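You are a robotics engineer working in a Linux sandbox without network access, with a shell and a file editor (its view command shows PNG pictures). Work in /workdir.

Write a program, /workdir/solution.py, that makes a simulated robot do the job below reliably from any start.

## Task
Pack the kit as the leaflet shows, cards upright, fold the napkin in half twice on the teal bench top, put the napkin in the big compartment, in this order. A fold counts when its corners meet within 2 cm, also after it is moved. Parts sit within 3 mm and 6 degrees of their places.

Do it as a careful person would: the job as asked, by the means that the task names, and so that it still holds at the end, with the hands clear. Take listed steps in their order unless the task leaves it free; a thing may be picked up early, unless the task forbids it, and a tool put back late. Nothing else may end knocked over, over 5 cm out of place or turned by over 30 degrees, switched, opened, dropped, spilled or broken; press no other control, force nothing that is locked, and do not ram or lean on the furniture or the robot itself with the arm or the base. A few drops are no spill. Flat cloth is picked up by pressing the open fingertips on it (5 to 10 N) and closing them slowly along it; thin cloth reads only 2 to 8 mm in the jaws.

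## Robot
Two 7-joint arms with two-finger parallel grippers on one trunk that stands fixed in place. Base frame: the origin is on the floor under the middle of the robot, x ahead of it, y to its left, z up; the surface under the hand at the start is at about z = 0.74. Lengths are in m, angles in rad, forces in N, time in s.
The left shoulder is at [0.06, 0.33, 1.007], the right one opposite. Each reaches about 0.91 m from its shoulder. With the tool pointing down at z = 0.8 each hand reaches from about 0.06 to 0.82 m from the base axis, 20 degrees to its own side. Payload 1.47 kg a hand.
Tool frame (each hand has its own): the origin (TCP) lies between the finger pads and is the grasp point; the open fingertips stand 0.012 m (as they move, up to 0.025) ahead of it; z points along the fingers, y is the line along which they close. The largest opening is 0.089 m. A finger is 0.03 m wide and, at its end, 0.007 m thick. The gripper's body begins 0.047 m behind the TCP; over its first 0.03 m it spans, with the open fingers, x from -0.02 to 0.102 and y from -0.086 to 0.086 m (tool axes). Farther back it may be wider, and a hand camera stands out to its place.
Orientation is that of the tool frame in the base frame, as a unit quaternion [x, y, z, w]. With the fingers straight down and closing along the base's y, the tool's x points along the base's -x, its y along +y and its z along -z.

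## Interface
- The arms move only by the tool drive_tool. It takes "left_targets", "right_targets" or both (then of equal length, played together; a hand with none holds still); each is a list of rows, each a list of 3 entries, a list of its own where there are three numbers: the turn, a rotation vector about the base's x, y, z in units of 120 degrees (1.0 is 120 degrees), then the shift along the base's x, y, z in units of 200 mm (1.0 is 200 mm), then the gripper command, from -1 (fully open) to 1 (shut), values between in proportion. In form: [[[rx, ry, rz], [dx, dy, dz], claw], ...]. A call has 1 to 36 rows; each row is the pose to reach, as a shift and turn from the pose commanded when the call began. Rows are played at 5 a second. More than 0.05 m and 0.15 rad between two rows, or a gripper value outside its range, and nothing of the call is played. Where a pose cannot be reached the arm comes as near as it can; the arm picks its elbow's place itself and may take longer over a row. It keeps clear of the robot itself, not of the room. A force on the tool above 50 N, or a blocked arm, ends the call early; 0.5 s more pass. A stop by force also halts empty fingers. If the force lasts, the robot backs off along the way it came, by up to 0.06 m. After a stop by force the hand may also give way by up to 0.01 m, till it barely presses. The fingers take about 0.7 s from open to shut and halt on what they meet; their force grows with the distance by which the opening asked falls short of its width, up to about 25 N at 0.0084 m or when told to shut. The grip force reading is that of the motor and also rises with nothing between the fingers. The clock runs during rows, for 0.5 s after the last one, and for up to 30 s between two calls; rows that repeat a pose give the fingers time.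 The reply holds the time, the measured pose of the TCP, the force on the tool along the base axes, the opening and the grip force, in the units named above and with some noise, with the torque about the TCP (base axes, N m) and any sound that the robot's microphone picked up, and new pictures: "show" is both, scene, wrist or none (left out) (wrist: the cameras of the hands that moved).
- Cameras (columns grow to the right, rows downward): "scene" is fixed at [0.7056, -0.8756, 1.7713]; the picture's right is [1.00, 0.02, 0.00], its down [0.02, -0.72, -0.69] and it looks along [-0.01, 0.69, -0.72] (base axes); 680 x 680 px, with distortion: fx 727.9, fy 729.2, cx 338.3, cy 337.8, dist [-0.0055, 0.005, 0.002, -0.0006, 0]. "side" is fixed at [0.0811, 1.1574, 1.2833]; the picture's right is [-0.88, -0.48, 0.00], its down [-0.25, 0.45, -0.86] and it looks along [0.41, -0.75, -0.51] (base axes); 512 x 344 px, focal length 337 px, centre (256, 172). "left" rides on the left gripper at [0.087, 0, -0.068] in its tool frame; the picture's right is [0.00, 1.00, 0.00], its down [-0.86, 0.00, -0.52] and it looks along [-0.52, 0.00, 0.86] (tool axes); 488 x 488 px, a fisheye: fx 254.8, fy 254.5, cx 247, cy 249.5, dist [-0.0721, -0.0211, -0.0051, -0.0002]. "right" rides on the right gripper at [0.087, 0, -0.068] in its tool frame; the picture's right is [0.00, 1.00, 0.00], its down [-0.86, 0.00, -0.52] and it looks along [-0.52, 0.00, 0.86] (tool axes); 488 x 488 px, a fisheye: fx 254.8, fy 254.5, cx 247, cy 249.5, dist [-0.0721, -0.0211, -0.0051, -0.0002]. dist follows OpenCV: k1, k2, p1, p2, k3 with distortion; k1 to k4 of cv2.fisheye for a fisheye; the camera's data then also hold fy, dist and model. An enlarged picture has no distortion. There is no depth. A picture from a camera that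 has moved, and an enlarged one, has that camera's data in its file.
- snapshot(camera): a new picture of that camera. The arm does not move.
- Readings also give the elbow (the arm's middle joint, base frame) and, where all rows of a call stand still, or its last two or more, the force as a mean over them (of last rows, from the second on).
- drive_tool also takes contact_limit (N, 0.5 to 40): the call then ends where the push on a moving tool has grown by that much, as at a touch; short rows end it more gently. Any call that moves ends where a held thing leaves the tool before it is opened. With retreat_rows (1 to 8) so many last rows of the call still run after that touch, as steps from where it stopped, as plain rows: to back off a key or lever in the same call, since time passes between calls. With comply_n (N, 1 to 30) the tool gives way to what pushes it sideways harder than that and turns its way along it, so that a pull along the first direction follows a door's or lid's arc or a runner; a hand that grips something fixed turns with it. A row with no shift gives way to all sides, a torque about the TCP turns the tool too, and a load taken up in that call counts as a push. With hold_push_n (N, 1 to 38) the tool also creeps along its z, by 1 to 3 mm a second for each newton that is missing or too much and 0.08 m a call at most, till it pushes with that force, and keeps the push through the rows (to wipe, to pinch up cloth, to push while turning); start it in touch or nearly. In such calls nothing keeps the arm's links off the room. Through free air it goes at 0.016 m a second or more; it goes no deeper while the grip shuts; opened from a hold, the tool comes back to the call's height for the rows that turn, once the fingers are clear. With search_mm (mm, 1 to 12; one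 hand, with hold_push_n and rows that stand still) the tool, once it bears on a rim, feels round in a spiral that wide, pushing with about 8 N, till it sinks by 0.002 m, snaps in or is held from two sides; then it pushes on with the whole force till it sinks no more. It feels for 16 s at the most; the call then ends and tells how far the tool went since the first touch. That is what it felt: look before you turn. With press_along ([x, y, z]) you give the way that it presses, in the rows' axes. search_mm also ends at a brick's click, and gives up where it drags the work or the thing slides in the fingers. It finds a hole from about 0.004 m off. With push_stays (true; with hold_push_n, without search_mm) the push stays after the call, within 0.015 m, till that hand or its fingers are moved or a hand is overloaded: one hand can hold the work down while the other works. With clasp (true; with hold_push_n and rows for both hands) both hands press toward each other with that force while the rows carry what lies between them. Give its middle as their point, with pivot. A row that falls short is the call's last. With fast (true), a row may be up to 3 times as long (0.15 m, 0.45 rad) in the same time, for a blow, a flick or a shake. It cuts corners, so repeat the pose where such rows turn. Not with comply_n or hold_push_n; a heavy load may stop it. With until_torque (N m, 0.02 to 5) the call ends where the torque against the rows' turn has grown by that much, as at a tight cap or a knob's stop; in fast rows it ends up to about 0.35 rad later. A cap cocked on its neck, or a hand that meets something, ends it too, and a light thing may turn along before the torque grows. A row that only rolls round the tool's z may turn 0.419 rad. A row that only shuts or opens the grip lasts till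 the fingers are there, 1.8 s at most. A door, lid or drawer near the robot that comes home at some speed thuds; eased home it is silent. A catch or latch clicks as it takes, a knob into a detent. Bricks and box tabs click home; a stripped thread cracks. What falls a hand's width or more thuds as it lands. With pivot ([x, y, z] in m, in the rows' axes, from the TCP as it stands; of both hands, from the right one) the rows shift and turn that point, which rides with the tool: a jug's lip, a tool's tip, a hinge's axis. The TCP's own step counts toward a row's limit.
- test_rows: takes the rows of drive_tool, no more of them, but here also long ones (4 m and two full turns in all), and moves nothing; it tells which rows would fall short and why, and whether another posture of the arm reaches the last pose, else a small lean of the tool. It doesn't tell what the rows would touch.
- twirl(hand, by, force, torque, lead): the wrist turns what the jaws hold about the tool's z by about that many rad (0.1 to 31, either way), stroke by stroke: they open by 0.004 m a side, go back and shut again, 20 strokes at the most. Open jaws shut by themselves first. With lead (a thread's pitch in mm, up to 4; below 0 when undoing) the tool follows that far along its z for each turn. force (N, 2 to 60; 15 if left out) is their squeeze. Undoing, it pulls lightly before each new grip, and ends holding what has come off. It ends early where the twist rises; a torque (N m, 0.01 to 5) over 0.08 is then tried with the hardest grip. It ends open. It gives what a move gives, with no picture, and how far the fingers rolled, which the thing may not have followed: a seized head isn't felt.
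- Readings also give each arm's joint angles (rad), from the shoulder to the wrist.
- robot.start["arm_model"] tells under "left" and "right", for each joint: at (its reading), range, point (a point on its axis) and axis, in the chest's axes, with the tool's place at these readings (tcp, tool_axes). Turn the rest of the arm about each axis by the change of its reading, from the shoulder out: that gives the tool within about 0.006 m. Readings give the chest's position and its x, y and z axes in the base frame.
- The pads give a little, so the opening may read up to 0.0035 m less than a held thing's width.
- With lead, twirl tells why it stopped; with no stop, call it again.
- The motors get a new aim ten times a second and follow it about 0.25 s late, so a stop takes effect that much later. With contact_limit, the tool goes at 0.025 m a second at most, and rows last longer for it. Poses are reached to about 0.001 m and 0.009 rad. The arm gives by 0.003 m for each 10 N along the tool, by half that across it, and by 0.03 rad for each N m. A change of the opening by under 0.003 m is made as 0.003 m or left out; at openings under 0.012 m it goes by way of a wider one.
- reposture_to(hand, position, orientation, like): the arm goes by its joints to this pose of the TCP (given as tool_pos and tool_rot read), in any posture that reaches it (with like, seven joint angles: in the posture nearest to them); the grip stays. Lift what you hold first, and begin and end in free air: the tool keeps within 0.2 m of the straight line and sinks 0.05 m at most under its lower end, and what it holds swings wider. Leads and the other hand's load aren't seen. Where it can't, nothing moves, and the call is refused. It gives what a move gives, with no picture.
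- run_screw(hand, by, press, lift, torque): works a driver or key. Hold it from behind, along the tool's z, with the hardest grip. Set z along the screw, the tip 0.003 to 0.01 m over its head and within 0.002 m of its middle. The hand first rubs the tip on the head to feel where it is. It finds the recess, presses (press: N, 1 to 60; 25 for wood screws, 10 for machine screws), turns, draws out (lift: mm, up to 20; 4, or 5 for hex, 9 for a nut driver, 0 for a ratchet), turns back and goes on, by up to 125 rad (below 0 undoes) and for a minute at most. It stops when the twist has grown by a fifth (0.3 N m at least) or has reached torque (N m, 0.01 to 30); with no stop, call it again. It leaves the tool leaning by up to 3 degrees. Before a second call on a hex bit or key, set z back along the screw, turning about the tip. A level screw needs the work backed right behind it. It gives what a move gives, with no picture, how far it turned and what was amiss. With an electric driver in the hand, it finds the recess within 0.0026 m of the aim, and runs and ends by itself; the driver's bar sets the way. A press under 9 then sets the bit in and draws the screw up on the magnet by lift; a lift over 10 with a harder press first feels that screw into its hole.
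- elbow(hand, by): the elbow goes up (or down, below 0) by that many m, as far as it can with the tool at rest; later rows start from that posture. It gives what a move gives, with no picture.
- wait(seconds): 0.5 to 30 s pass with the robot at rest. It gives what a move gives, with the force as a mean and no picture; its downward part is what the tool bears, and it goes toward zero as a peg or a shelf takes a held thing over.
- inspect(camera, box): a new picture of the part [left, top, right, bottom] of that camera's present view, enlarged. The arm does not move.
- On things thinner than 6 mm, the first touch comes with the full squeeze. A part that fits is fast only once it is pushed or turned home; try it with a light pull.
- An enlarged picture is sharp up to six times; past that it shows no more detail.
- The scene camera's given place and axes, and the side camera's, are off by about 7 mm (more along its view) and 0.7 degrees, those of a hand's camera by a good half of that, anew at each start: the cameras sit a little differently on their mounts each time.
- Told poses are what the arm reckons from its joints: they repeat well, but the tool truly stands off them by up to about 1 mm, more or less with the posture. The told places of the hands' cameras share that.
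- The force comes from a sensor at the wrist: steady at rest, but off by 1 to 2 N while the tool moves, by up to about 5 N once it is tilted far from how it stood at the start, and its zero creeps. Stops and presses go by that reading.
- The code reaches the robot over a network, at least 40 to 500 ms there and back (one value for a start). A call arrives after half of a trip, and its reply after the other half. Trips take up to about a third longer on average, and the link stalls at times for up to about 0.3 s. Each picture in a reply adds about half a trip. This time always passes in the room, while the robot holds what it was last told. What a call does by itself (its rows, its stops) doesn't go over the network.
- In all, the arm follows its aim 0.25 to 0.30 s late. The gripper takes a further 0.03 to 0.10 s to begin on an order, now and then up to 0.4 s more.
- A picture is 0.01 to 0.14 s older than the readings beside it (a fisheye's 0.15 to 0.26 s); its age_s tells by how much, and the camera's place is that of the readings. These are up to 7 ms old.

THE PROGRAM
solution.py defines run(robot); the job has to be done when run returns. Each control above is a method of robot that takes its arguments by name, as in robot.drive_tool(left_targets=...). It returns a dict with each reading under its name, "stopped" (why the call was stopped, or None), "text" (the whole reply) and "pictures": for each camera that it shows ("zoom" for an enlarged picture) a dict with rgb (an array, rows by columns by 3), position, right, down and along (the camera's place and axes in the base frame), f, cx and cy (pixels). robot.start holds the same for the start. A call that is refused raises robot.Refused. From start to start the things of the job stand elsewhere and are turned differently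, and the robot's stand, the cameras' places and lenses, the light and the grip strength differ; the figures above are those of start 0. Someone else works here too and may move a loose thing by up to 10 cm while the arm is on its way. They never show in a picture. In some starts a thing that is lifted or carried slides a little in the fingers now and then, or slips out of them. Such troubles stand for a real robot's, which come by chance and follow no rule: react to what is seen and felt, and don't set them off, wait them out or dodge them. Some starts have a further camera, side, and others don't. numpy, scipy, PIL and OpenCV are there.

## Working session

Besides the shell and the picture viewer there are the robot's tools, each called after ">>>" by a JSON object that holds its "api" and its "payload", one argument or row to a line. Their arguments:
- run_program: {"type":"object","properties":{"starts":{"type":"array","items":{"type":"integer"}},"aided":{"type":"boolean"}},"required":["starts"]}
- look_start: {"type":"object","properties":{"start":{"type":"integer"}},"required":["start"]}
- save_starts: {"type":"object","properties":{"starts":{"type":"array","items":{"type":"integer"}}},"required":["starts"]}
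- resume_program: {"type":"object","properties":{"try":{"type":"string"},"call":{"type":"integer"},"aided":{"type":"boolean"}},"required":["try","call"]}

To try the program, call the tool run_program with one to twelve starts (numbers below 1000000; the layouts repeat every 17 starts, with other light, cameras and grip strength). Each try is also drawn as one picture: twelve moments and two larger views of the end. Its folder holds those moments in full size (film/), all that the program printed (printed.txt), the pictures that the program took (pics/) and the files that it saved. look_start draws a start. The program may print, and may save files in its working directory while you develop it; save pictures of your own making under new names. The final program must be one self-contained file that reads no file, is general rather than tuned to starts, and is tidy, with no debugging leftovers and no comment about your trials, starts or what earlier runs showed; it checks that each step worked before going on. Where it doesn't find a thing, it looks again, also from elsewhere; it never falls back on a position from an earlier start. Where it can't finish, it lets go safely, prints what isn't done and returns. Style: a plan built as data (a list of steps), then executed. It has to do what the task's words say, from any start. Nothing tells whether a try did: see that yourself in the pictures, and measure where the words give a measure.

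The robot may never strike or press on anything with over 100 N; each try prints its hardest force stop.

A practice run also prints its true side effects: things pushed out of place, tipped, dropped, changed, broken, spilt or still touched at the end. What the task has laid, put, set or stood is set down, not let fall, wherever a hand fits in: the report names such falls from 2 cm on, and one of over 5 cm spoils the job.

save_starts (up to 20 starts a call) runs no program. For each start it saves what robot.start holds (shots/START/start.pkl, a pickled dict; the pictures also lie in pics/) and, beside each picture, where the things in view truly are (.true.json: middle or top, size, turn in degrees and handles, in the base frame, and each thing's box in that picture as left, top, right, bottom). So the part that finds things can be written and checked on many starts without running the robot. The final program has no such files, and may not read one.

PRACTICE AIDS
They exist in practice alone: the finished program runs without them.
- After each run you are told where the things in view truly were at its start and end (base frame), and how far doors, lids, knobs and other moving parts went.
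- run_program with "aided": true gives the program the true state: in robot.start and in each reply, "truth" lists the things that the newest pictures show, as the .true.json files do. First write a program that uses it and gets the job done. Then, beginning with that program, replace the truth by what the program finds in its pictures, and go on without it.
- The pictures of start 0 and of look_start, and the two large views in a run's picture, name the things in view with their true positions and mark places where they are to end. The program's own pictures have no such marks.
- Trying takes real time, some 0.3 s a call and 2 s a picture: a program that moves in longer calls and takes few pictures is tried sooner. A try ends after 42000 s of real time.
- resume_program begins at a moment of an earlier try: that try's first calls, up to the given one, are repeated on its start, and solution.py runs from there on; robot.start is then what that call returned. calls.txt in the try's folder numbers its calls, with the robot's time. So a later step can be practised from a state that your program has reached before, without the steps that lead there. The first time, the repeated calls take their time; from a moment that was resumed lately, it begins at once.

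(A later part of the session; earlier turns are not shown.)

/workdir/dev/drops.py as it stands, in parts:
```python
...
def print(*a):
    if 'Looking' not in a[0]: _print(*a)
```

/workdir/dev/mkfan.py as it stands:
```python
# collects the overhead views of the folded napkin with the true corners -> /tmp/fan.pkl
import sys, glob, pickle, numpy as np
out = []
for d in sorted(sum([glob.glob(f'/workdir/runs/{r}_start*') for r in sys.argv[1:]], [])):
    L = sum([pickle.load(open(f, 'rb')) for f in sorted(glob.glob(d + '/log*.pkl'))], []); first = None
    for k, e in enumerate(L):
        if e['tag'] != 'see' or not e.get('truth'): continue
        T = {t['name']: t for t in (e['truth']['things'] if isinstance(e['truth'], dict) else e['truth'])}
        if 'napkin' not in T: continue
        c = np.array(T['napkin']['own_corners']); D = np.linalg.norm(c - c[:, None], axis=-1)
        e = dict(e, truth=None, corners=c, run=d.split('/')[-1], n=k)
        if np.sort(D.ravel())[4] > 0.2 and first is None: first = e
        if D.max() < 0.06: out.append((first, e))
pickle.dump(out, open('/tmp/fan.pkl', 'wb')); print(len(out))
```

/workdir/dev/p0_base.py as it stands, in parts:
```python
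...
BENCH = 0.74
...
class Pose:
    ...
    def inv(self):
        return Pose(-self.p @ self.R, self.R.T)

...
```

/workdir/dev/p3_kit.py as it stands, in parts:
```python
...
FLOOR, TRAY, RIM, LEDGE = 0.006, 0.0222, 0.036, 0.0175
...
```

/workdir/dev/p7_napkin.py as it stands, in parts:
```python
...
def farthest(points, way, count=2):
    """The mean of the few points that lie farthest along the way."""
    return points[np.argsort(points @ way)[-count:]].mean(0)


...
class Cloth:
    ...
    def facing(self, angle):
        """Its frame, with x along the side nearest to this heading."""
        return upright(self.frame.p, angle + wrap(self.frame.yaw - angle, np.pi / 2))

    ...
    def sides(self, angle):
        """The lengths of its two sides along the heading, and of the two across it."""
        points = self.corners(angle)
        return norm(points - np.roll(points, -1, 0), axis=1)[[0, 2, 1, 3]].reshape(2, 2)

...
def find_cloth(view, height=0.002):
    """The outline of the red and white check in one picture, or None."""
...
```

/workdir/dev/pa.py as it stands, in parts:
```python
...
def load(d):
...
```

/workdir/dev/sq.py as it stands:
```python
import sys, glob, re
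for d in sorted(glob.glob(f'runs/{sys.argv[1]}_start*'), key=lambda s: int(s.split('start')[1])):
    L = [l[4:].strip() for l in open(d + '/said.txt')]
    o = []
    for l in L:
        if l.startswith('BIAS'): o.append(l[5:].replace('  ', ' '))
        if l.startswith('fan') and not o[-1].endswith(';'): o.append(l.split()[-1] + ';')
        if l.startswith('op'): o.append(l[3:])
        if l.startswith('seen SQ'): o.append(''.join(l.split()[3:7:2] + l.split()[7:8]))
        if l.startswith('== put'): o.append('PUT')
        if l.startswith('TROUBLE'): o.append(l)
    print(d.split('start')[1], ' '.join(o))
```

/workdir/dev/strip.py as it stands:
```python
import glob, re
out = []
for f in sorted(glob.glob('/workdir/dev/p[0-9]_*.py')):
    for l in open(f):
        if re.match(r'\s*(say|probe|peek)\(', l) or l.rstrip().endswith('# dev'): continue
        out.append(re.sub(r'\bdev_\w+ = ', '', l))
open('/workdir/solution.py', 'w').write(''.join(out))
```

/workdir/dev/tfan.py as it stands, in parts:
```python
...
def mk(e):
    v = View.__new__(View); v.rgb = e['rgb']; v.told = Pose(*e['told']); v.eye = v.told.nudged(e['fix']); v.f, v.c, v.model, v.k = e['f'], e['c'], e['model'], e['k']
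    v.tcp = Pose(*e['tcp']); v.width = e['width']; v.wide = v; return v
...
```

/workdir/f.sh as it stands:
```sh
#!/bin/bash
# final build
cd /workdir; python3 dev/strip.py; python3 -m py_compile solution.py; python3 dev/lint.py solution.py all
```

>>> {"api": "run_program", "payload": {
  "starts": [138,141,142,143,146,147,152,120],
  "aided": true
}}

```text
start 138: the program ran to its end; ended at 338 s after 217 calls; force stops 0; side effects: none; picture: runs/118_start138/film.png
truly, at the start (base frame, m): gift box middle [0.568, 0.052, 0.758], turned -92.0 degrees; dill seed jar middle [0.302, -0.126, 0.773], turned 165.0 degrees; mustard seed jar middle [0.623, -0.242, 0.773], turned 55.0 degrees; chilli flake jar middle [0.612, -0.331, 0.773], turned 174.0 degrees; peppercorn jar middle [0.555, -0.254, 0.773], turned 91.0 degrees; garlic bulb middle [0.38, -0.127, 0.766], turned 72.0 degrees; salt pot middle [0.54, -0.164, 0.769], turned -179.0 degrees; vinegar bottle middle [0.884, -0.172, 0.793], turned -49.0 degrees; wooden tamper middle [0.701, -0.195, 0.785], turned 160.0 degrees; box divider middle [0.595, -0.109, 0.767], turned -1.0 degrees; gift card middle [0.765, -0.112, 0.773], turned -1.0 degrees; kit price ticket middle [0.794, -0.246, 0.769], turned -89.0 degrees; napkin middle [0.586, 0.447, 0.742], its own corners [[0.391, 0.543, 0.741], [0.49, 0.254, 0.741], [0.783, 0.348, 0.741], [0.68, 0.645, 0.741]], 93% lying open; teal bench top top [0.613, 0.19, 0.74], turned -90.0 degrees; big compartment top [0.512, 0.054, 0.746], turned -92.0 degrees; cup tread middle [0.488, -0.71, 0.746], turned -90.0 degrees
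truly, at the end (base frame, m): gift box middle [0.568, 0.052, 0.758], turned -92.0 degrees; dill seed jar middle [0.302, -0.126, 0.773], turned 165.0 degrees; mustard seed jar middle [0.623, -0.242, 0.773], turned 55.0 degrees; chilli flake jar middle [0.612, -0.331, 0.773], turned 174.0 degrees; peppercorn jar middle [0.555, -0.254, 0.773], turned 91.0 degrees; garlic bulb middle [0.38, -0.127, 0.766], turned 72.0 degrees; salt pot middle [0.54, -0.164, 0.769], turned -179.0 degrees; vinegar bottle middle [0.884, -0.172, 0.793], turned -49.0 degrees; wooden tamper middle [0.701, -0.195, 0.785], turned 160.0 degrees; box divider middle [0.595, -0.109, 0.767], turned -1.0 degrees; gift card middle [0.765, -0.112, 0.773], turned -1.0 degrees; kit price ticket middle [0.794, -0.246, 0.769], turned -89.0 degrees; napkin middle [0.497, 0.058, 0.751], its own corners [[0.427, 0.139, 0.747], [0.437, 0.138, 0.749], [0.427, 0.135, 0.749], [0.427, 0.137, 0.747]], 23% lying open; teal bench top top [0.613, 0.19, 0.74], turned -90.0 degrees; big compartment top [0.512, 0.054, 0.746], turned -92.0 degrees; cup tread middle [0.488, -0.71, 0.746], turned -90.0 degrees

start 141: the program ran to its end; ended at 463 s after 243 calls; force stops 0; side effects: none; picture: runs/118_start141/film.png
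truly, at the start (base frame, m): gift box middle [0.574, -0.039, 0.758], turned -84.0 degrees; dill seed jar middle [0.405, -0.261, 0.773], turned 38.0 degrees; mustard seed jar middle [0.468, -0.295, 0.773], turned 16.0 degrees; chilli flake jar middle [0.883, -0.318, 0.773], turned -31.0 degrees; peppercorn jar middle [0.678, -0.428, 0.773], turned 133.0 degrees; garlic bulb middle [0.609, -0.289, 0.766], turned -140.0 degrees; salt pot middle [0.714, -0.364, 0.769], turned -67.0 degrees; vinegar bottle middle [0.514, -0.371, 0.793], turned 132.0 degrees; wooden tamper middle [0.534, -0.297, 0.785], turned -97.0 degrees; box divider middle [0.569, -0.213, 0.767], turned 2.0 degrees; gift card middle [0.739, -0.208, 0.773], turned 2.0 degrees; kit price ticket middle [0.818, -0.291, 0.769], turned -69.0 degrees; napkin middle [0.607, 0.343, 0.742], its own corners [[0.428, 0.467, 0.741], [0.483, 0.167, 0.741], [0.787, 0.216, 0.741], [0.729, 0.525, 0.741]], 92% lying open; teal bench top top [0.613, 0.09, 0.74], turned -90.0 degrees; big compartment top [0.518, -0.044, 0.746], turned -84.0 degrees; cup tread middle [0.488, -0.81, 0.746], turned -90.0 degrees
truly, at the end (base frame, m): gift box middle [0.574, -0.039, 0.758], turned -84.0 degrees; dill seed jar middle [0.405, -0.261, 0.773], turned 38.0 degrees; mustard seed jar middle [0.468, -0.295, 0.773], turned 16.0 degrees; chilli flake jar middle [0.883, -0.318, 0.773], turned -31.0 degrees; peppercorn jar middle [0.678, -0.428, 0.773], turned 133.0 degrees; garlic bulb middle [0.609, -0.289, 0.766], turned -140.0 degrees; salt pot middle [0.714, -0.364, 0.769], turned -67.0 degrees; vinegar bottle middle [0.514, -0.371, 0.793], turned 132.0 degrees; wooden tamper middle [0.534, -0.297, 0.785], turned -97.0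 degrees; box divider middle [0.569, -0.213, 0.767], turned 2.0 degrees; gift card middle [0.739, -0.208, 0.773], turned 2.0 degrees; kit price ticket middle [0.818, -0.291, 0.769], turned -69.0 degrees; napkin middle [0.51, -0.042, 0.751], its own corners [[0.438, 0.031, 0.747], [0.441, 0.033, 0.75], [0.447, 0.035, 0.749], [0.439, 0.03, 0.748]], 23% lying open; teal bench top top [0.613, 0.09, 0.74], turned -90.0 degrees; big compartment top [0.518, -0.044, 0.746], turned -84.0 degrees; cup tread middle [0.488, -0.81, 0.746], turned -90.0 degrees

start 142: the program ran to its end; ended at 404 s after 218 calls; force stops 0; side effects: none; picture: runs/118_start142/film.png
truly, at the start (base frame, m): gift box middle [0.583, -0.058, 0.758], turned -88.0 degrees; dill seed jar middle [0.415, -0.346, 0.773], turned 85.0 degrees; mustard seed jar middle [0.558, -0.281, 0.773], turned 135.0 degrees; chilli flake jar middle [0.852, -0.201, 0.773], turned -104.0 degrees; peppercorn jar middle [0.643, -0.349, 0.773], turned 100.0 degrees; garlic bulb middle [0.716, -0.377, 0.766], turned 59.0 degrees; salt pot middle [0.292, -0.299, 0.769], turned -120.0 degrees; vinegar bottle middle [0.54, -0.346, 0.793], turned -172.0 degrees; wooden tamper middle [0.341, -0.135, 0.785], turned 136.0 degrees; box divider middle [0.584, -0.217, 0.767], turned 0.0 degrees; gift card middle [0.754, -0.216, 0.773], turned 0.0 degrees; kit price ticket middle [0.841, -0.297, 0.769], turned -97.0 degrees; napkin middle [0.631, 0.345, 0.742], its own corners [[0.456, 0.475, 0.741], [0.501, 0.172, 0.741], [0.806, 0.211, 0.741], [0.759, 0.523, 0.741]], 92% lying open; teal bench top top [0.613, 0.09, 0.74], turned -90.0 degrees; big compartment top [0.527, -0.06, 0.746], turned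 -88.0 degrees; divider rack middle [0.639, -0.217, 0.748], turned 0.0 degrees
truly, at the end (base frame, m): gift box middle [0.583, -0.058, 0.758], turned -88.0 degrees; dill seed jar middle [0.415, -0.346, 0.773], turned 85.0 degrees; mustard seed jar middle [0.558, -0.281, 0.773], turned 135.0 degrees; chilli flake jar middle [0.852, -0.201, 0.773], turned -104.0 degrees; peppercorn jar middle [0.643, -0.349, 0.773], turned 100.0 degrees; garlic bulb middle [0.716, -0.377, 0.766], turned 59.0 degrees; salt pot middle [0.292, -0.299, 0.769], turned -120.0 degrees; vinegar bottle middle [0.54, -0.346, 0.793], turned -172.0 degrees; wooden tamper middle [0.341, -0.135, 0.785], turned 136.0 degrees; box divider middle [0.584, -0.217, 0.767], turned 0.0 degrees; gift card middle [0.754, -0.216, 0.773], turned 0.0 degrees; kit price ticket middle [0.841, -0.297, 0.769], turned -97.0 degrees; napkin middle [0.513, -0.054, 0.75], its own corners [[0.434, 0.016, 0.747], [0.43, 0.009, 0.749], [0.432, 0.01, 0.749], [0.433, 0.013, 0.747]], 24% lying open; teal bench top top [0.613, 0.09, 0.74], turned -90.0 degrees; big compartment top [0.527, -0.06, 0.746], turned -88.0 degrees; cup tread middle [0.488, -0.81, 0.746], turned -90.0 degrees

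start 143: the program ran to its end; ended at 470 s after 243 calls; force stops 0; side effects: none; picture: runs/118_start143/film.png
truly, at the start (base frame, m): gift box middle [0.615, -0.036, 0.758], turned -93.0 degrees; dill seed jar middle [0.425, -0.27, 0.773], turned 75.0 degrees; mustard seed jar middle [0.622, -0.28, 0.773], turned -47.0 degrees; chilli flake jar middle [0.569, -0.386, 0.773], turned -154.0 degrees; peppercorn jar middle [0.343, -0.272, 0.773], turned -38.0 degrees; garlic bulb middle [0.344, -0.366, 0.766], turned 99.0 degrees; salt pot middle [0.73, -0.449, 0.769], turned -83.0 degrees; vinegar bottle middle [0.682, -0.278, 0.793], turned -2.0 degrees; wooden tamper middle [0.843, -0.338, 0.785], turned 63.0 degrees; box divider middle [0.632, -0.208, 0.767], turned -4.0 degrees; gift card middle [0.802, -0.219, 0.773], turned -4.0 degrees; kit price ticket middle [0.739, -0.362, 0.769], turned -92.0 degrees; napkin middle [0.626, 0.312, 0.742], its own corners [[0.454, 0.445, 0.741], [0.493, 0.142, 0.741], [0.799, 0.175, 0.741], [0.758, 0.488, 0.741]], 93% lying open; teal bench top top [0.613, 0.09, 0.74], turned -90.0 degrees; big compartment top [0.559, -0.033, 0.746], turned -93.0 degrees; cup tread middle [0.488, -0.81, 0.746], turned -90.0 degrees
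truly, at the end (base frame, m): gift box middle [0.615, -0.036, 0.758], turned -93.0 degrees; dill seed jar middle [0.425, -0.27, 0.773], turned 75.0 degrees; mustard seed jar middle [0.622, -0.28, 0.773], turned -47.0 degrees; chilli flake jar middle [0.569, -0.386, 0.773], turned -154.0 degrees; peppercorn jar middle [0.343, -0.272, 0.773], turned -38.0 degrees; garlic bulb middle [0.344, -0.366, 0.766], turned 99.0 degrees; salt pot middle [0.73, -0.449, 0.769], turned -83.0 degrees; vinegar bottle middle [0.682, -0.278, 0.793], turned -2.0 degrees; wooden tamper middle [0.843, -0.338, 0.785], turned 63.0 degrees; box divider middle [0.632, -0.208, 0.767], turned -4.0 degrees; gift card middle [0.802, -0.219, 0.773], turned -4.0 degrees; kit price ticket middle [0.739, -0.362, 0.769], turned -92.0 degrees; napkin middle [0.547, -0.027, 0.752], its own corners [[0.477, 0.051, 0.747], [0.481, 0.05, 0.75], [0.475, 0.048, 0.748], [0.475, 0.048, 0.747]], 22% lying open; teal bench top top [0.613, 0.09, 0.74], turned -90.0 degrees; big compartment top [0.559, -0.033, 0.746], turned -93.0 degrees; cup tread middle [0.488, -0.81, 0.746], turned -90.0 degrees

start 146: the program ran to its end; ended at 354 s after 224 calls; force stops 0; side effects: none; picture: runs/118_start146/film.png
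truly, at the start (base frame, m): gift box middle [0.581, -0.028, 0.758], turned -92.0 degrees; dill seed jar middle [0.396, -0.299, 0.773], turned -117.0 degrees; mustard seed jar middle [0.856, -0.261, 0.773], turned -14.0 degrees; chilli flake jar middle [0.62, -0.314, 0.773], turned -172.0 degrees; peppercorn jar middle [0.504, -0.462, 0.773], turned 13.0 degrees; garlic bulb middle [0.366, -0.386, 0.766], turned 112.0 degrees; salt pot middle [0.938, -0.289, 0.769], turned 136.0 degrees; vinegar bottle middle [0.519, -0.307, 0.793], turned 26.0 degrees; wooden tamper middle [0.593, -0.395, 0.785], turned 179.0 degrees; box divider middle [0.584, -0.208, 0.767], turned 2.0 degrees; gift card middle [0.754, -0.201, 0.773], turned 2.0 degrees; kit price ticket middle [0.703, -0.38, 0.769], turned -73.0 degrees; napkin middle [0.604, 0.291, 0.742], its own corners [[0.468, 0.461, 0.741], [0.435, 0.157, 0.741], [0.739, 0.117, 0.741], [0.774, 0.43, 0.741]], 92% lying open; teal bench top top [0.613, 0.09, 0.74], turned -90.0 degrees; big compartment top [0.526, -0.025, 0.746], turned -92.0 degrees; divider rack middle [0.639, -0.206, 0.748], turned 2.0 degrees
truly, at the end (base frame, m): gift box middle [0.581, -0.028, 0.758], turned -92.0 degrees; dill seed jar middle [0.396, -0.299, 0.773], turned -117.0 degrees; mustard seed jar middle [0.856, -0.261, 0.773], turned -14.0 degrees; chilli flake jar middle [0.62, -0.314, 0.773], turned -172.0 degrees; peppercorn jar middle [0.504, -0.462, 0.773], turned 13.0 degrees; garlic bulb middle [0.366, -0.386, 0.766], turned 112.0 degrees; salt pot middle [0.938, -0.289, 0.769], turned 136.0 degrees; vinegar bottle middle [0.519, -0.307, 0.793], turned 26.0 degrees; wooden tamper middle [0.593, -0.395, 0.785], turned 179.0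 degrees; box divider middle [0.584, -0.208, 0.767], turned 2.0 degrees; gift card middle [0.754, -0.201, 0.773], turned 2.0 degrees; kit price ticket middle [0.703, -0.38, 0.769], turned -73.0 degrees; napkin middle [0.525, -0.022, 0.751], its own corners [[0.468, 0.06, 0.747], [0.461, 0.063, 0.749], [0.466, 0.065, 0.748], [0.466, 0.059, 0.747]], 24% lying open; teal bench top top [0.613, 0.09, 0.74], turned -90.0 degrees; big compartment top [0.526, -0.025, 0.746], turned -92.0 degrees; cup tread middle [0.488, -0.81, 0.746], turned -90.0 degrees

start 147: the program ran to its end; ended at 384 s after 232 calls; force stops 0; side effects: none; picture: runs/118_start147/film.png
truly, at the start (base frame, m): gift box middle [0.576, -0.142, 0.758], turned -85.0 degrees; dill seed jar middle [0.677, -0.525, 0.773], turned -157.0 degrees; mustard seed jar middle [0.644, -0.418, 0.773], turned -173.0 degrees; chilli flake jar middle [0.866, -0.337, 0.773], turned 50.0 degrees; peppercorn jar middle [0.528, -0.514, 0.773], turned -112.0 degrees; garlic bulb middle [0.704, -0.415, 0.766], turned -147.0 degrees; salt pot middle [0.507, -0.441, 0.769], turned 86.0 degrees; vinegar bottle middle [0.365, -0.49, 0.793], turned 17.0 degrees; wooden tamper middle [0.354, -0.382, 0.785], turned -50.0 degrees; box divider middle [0.55, -0.344, 0.767], turned -1.0 degrees; gift card middle [0.72, -0.345, 0.773], turned -1.0 degrees; kit price ticket middle [0.855, -0.428, 0.769], turned -71.0 degrees; napkin middle [0.594, 0.24, 0.742], its own corners [[0.439, 0.393, 0.741], [0.442, 0.087, 0.741], [0.749, 0.084, 0.741], [0.745, 0.399, 0.741]], 92% lying open; teal bench top top [0.613, -0.01, 0.74], turned -90.0 degrees; big compartment top [0.52, -0.147, 0.746], turned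 -85.0 degrees
truly, at the end (base frame, m): gift box middle [0.576, -0.142, 0.758], turned -85.0 degrees; dill seed jar middle [0.677, -0.525, 0.773], turned -157.0 degrees; mustard seed jar middle [0.644, -0.418, 0.773], turned -173.0 degrees; chilli flake jar middle [0.866, -0.337, 0.773], turned 50.0 degrees; peppercorn jar middle [0.528, -0.514, 0.773], turned -112.0 degrees; garlic bulb middle [0.704, -0.415, 0.766], turned -147.0 degrees; salt pot middle [0.507, -0.441, 0.769], turned 86.0 degrees; vinegar bottle middle [0.365, -0.49, 0.793], turned 17.0 degrees; wooden tamper middle [0.354, -0.382, 0.785], turned -50.0 degrees; box divider middle [0.55, -0.344, 0.767], turned -1.0 degrees; gift card middle [0.72, -0.345, 0.773], turned -1.0 degrees; kit price ticket middle [0.855, -0.428, 0.769], turned -71.0 degrees; napkin middle [0.505, -0.145, 0.752], its own corners [[0.429, -0.075, 0.747], [0.435, -0.072, 0.749], [0.428, -0.076, 0.749], [0.428, -0.077, 0.747]], 23% lying open; teal bench top top [0.613, -0.01, 0.74], turned -90.0 degrees; big compartment top [0.52, -0.147, 0.746], turned -85.0 degrees; cup tread middle [0.488, -0.91, 0.746], turned -90.0 degrees

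start 152: the program ran to its end; ended at 370 s after 233 calls; force stops 0; side effects: none; picture: runs/118_start152/film.png
truly, at the start (base frame, m): gift box middle [0.621, -0.134, 0.758], turned -94.0 degrees; dill seed jar middle [0.443, -0.386, 0.773], turned 58.0 degrees; mustard seed jar middle [0.481, -0.544, 0.773], turned 55.0 degrees; chilli flake jar middle [0.851, -0.415, 0.773], turned 173.0 degrees; peppercorn jar middle [0.49, -0.447, 0.773], turned 52.0 degrees; garlic bulb middle [0.681, -0.391, 0.766], turned 88.0 degrees; salt pot middle [0.313, -0.372, 0.769], turned 44.0 degrees; vinegar bottle middle [0.824, -0.316, 0.793], turned -100.0 degrees; wooden tamper middle [0.642, -0.473, 0.785], turned 61.0 degrees; box divider middle [0.528, -0.31, 0.767], turned 1.0 degrees; gift card middle [0.698, -0.305, 0.773], turned 1.0 degrees; kit price ticket middle [0.743, -0.399, 0.769], turned -82.0 degrees; napkin middle [0.617, 0.219, 0.742], its own corners [[0.451, 0.359, 0.741], [0.478, 0.054, 0.741], [0.784, 0.075, 0.741], [0.756, 0.389, 0.741]], 93% lying open; teal bench top top [0.613, -0.01, 0.74], turned -90.0 degrees; big compartment top [0.565, -0.13, 0.746], turned -94.0 degrees; divider rack middle [0.583, -0.308, 0.748], turned 1.0 degrees
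truly, at the end (base frame, m): gift box middle [0.621, -0.134, 0.758], turned -94.0 degrees; dill seed jar middle [0.443, -0.386, 0.773], turned 58.0 degrees; mustard seed jar middle [0.481, -0.544, 0.773], turned 55.0 degrees; chilli flake jar middle [0.851, -0.415, 0.773], turned 173.0 degrees; peppercorn jar middle [0.49, -0.447, 0.773], turned 52.0 degrees; garlic bulb middle [0.681, -0.391, 0.766], turned 88.0 degrees; salt pot middle [0.313, -0.372, 0.769], turned 44.0 degrees; vinegar bottle middle [0.824, -0.316, 0.793], turned -100.0 degrees; wooden tamper middle [0.642, -0.473, 0.785], turned 61.0 degrees; box divider middle [0.528, -0.31, 0.767], turned 1.0 degrees; gift card middle [0.698, -0.305, 0.773], turned 1.0 degrees; kit price ticket middle [0.743, -0.399, 0.769], turned -82.0 degrees; napkin middle [0.554, -0.124, 0.753], its own corners [[0.482, -0.051, 0.747], [0.487, -0.05, 0.749], [0.48, -0.053, 0.749], [0.481, -0.055, 0.747]], 22% lying open; teal bench top top [0.613, -0.01, 0.74], turned -90.0 degrees; big compartment top [0.565, -0.13, 0.746], turned -94.0 degrees; cup tread middle [0.488, -0.91, 0.746], turned -90.0 degrees

start 120: the program ran to its end; ended at 427 s after 245 calls; force stops 0; side effects: none; picture: runs/118_start120/film.png
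truly, at the start (base frame, m): gift box middle [0.61, -0.001, 0.758], turned -91.0 degrees; dill seed jar middle [0.829, -0.345, 0.773], turned 126.0 degrees; mustard seed jar middle [0.332, -0.166, 0.773], turned 85.0 degrees; chilli flake jar middle [0.607, -0.228, 0.773], turned -103.0 degrees; peppercorn jar middle [0.504, -0.236, 0.773], turned 97.0 degrees; garlic bulb middle [0.424, -0.363, 0.766], turned -34.0 degrees; salt pot middle [0.545, -0.326, 0.769], turned -143.0 degrees; vinegar bottle middle [0.655, -0.311, 0.793], turned 87.0 degrees; wooden tamper middle [0.759, -0.345, 0.785], turned -44.0 degrees; box divider middle [0.639, -0.154, 0.767], turned 0.0 degrees; gift card middle [0.809, -0.154, 0.773], turned 0.0 degrees; kit price ticket middle [0.71, -0.23, 0.769], turned -117.0 degrees; napkin middle [0.607, 0.375, 0.742], its own corners [[0.411, 0.469, 0.741], [0.513, 0.18, 0.741], [0.805, 0.278, 0.741], [0.699, 0.574, 0.741]], 92% lying open; teal bench top top [0.613, 0.14, 0.74], turned -90.0 degrees; big compartment top [0.554, -0.001, 0.746], turned -91.0 degrees; cup tread middle [0.488, -0.76, 0.746], turned -90.0 degrees
truly, at the end (base frame, m): gift box middle [0.61, -0.001, 0.758], turned -91.0 degrees; dill seed jar middle [0.829, -0.345, 0.773], turned 126.0 degrees; mustard seed jar middle [0.332, -0.166, 0.773], turned 85.0 degrees; chilli flake jar middle [0.607, -0.228, 0.773], turned -103.0 degrees; peppercorn jar middle [0.504, -0.236, 0.773], turned 97.0 degrees; garlic bulb middle [0.424, -0.363, 0.766], turned -34.0 degrees; salt pot middle [0.545, -0.326, 0.769], turned -143.0 degrees; vinegar bottle middle [0.655, -0.311, 0.793], turned 87.0 degrees; wooden tamper middle [0.759, -0.345, 0.785], turned -44.0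 degrees; box divider middle [0.639, -0.154, 0.767], turned 0.0 degrees; gift card middle [0.809, -0.154, 0.773], turned 0.0 degrees; kit price ticket middle [0.71, -0.23, 0.769], turned -117.0 degrees; napkin middle [0.548, 0.0, 0.75], its own corners [[0.473, 0.069, 0.747], [0.483, 0.084, 0.748], [0.473, 0.08, 0.748], [0.472, 0.068, 0.747]], 25% lying open; teal bench top top [0.613, 0.14, 0.74], turned -90.0 degrees; big compartment top [0.554, -0.001, 0.746], turned -91.0 degrees; cup tread middle [0.488, -0.76, 0.746], turned -90.0 degrees
```

```bash
cd /workdir; python3 dev/sq.py 118
```

```text
120 [12,17,14][-4,-16,-13]23 U14; pinch [4,7,5][5,-6,-3]11 U8; PUT [10,11,10][-4,-16,-15]19 U11;
138 [2,2,1][0,1,5]5 U7; PUT [10,10,10][-4,-2,0]10 U11;
141 [11,17,16][-6,-10,-7]19 L19; pinch [5,9,9][-2,-5,-3]11 L12; PUT [-6,2,3][2,-3,-2]10 U4;
142 [2,-3,-4][-1,2,7]10 U10; PUT [-2,-4,-5][1,4,6]8 U8;
143 [11,11,9][-6,-6,-4]13 U15; pinch [8,7,6][-1,-1,2]8 U7; PUT [6,6,4][-2,-2,1]7 U7;
146 [-2,-2,-5][1,-6,-3]7 U3; PUT [-5,-5,-7][3,-3,-2]8 U6;
147 [10,12,11][-6,-11,-8]17 U18; pinch [7,8,7][-2,-7,-4]10 U10; PUT [7,7,6][-4,-5,-3]9 U9;
152 [10,6,3][-2,-4,0]10 U12; pinch [8,6,1][-1,-3,2]8 U10; PUT [7,6,5][-3,-5,-1]8 U10;
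```

```bash
cd /workdir && mkdir -p bak/d118 && cp dev/p[0-9]_*.py bak/d118/ && cd dev && python3 mkfan.py 092 093 094 097 098 117 118 && cat > tw.py <<'E'
from tfan import *
R=[]; sz={}
for first, e in pickle.load(open('/tmp/fan.pkl', 'rb')):
    if e['run'] not in sz: sz[e['run']]=1.03*find_cloth(mk(first)).sides(0).mean()
    c = e['corners'][[1,2,3,0]]; level = FLOOR * (c[:, 2].min() > BENCH + 0.004)
    cl = find_cloth(mk(e), level + 0.002); f=cl.facing(0).inv(); t=f(c)[:,:2]; o=f(cl.outline)[:,:2]
    br=farthest(o,[-.5,-1]); h=farthest(o,[-1,.35]); R.append([level>0, sz[e['run']], t[:,1].min()-br[1], h[1]-t[:,1].min(), np.ptp(t[:,1])])
R=np.array(R); R[:,1:]*=1000; np.set_printoptions(precision=0,suppress=True,linewidth=200)
print(np.percentile(R[:,1],[0,50,100]))
for l in (0,1):
    m=R[:,0]==l; print(l,m.sum(),np.percentile(R[m,2]-R[m,1]/2,[0,2,10,25,50,75,90,98,100]))
    k=m&(R[:,3]>6); print(np.c_[R[k,3],R[k,2]-R[k,1]/2].T)
E
python3 tw.py
```

```text
192
[306. 315. 323.]
0 111 [-11. -11.  -9.  -6.  -4.  -2.  -2.   0.   2.]
[[ 12.  17.   6.   7.   7.   7.   8.  17.   8.   7.  12.  13.   7.   6.   6.   8.   7.   8.   7.   7.   8.   8.   8.]
 [ -4.  -4.  -9. -10.  -2.  -2. -11. -10.  -9.  -1.  -3.  -2.  -3.  -6.  -8.  -2.  -5.  -4.  -4.  -5.  -4.  -3.  -2.]]
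1 81 [-18. -17. -13.  -9.  -6.  -4.  -4.  -1.  -0.]
[[  9.  10.   8.  10.   7.  26.   7.  12.  11.   7.   7.  10.  10.  10.  12.]
 [ -4. -13.  -7. -15.  -9.  -5.  -2. -16. -16. -16. -14. -17. -18. -14.  -8.]]
```

```bash
cd /workdir && ./f.sh && awk 'length>120' solution.py; grep -n "dev\b\|say(\|peek(\|probe(\|truth" solution.py; wc solution.py; grep -n "def loose_corners" -A4 solution.py; cp solution.py bak/final_119.py
```

```text
unused: []
long lines: []
  2202  14484 113868 solution.py
2077:    def loose_corners(self):
2078-        return Fan(self.cloth, self.hand.look(self.cloth.outline, pad=12), self.pattern)
2079-
2080-    def tighten(self, allowed):
2081-        """Draws the top layer's corner out toward the others by a small pleat, while it falls short of them."""
```

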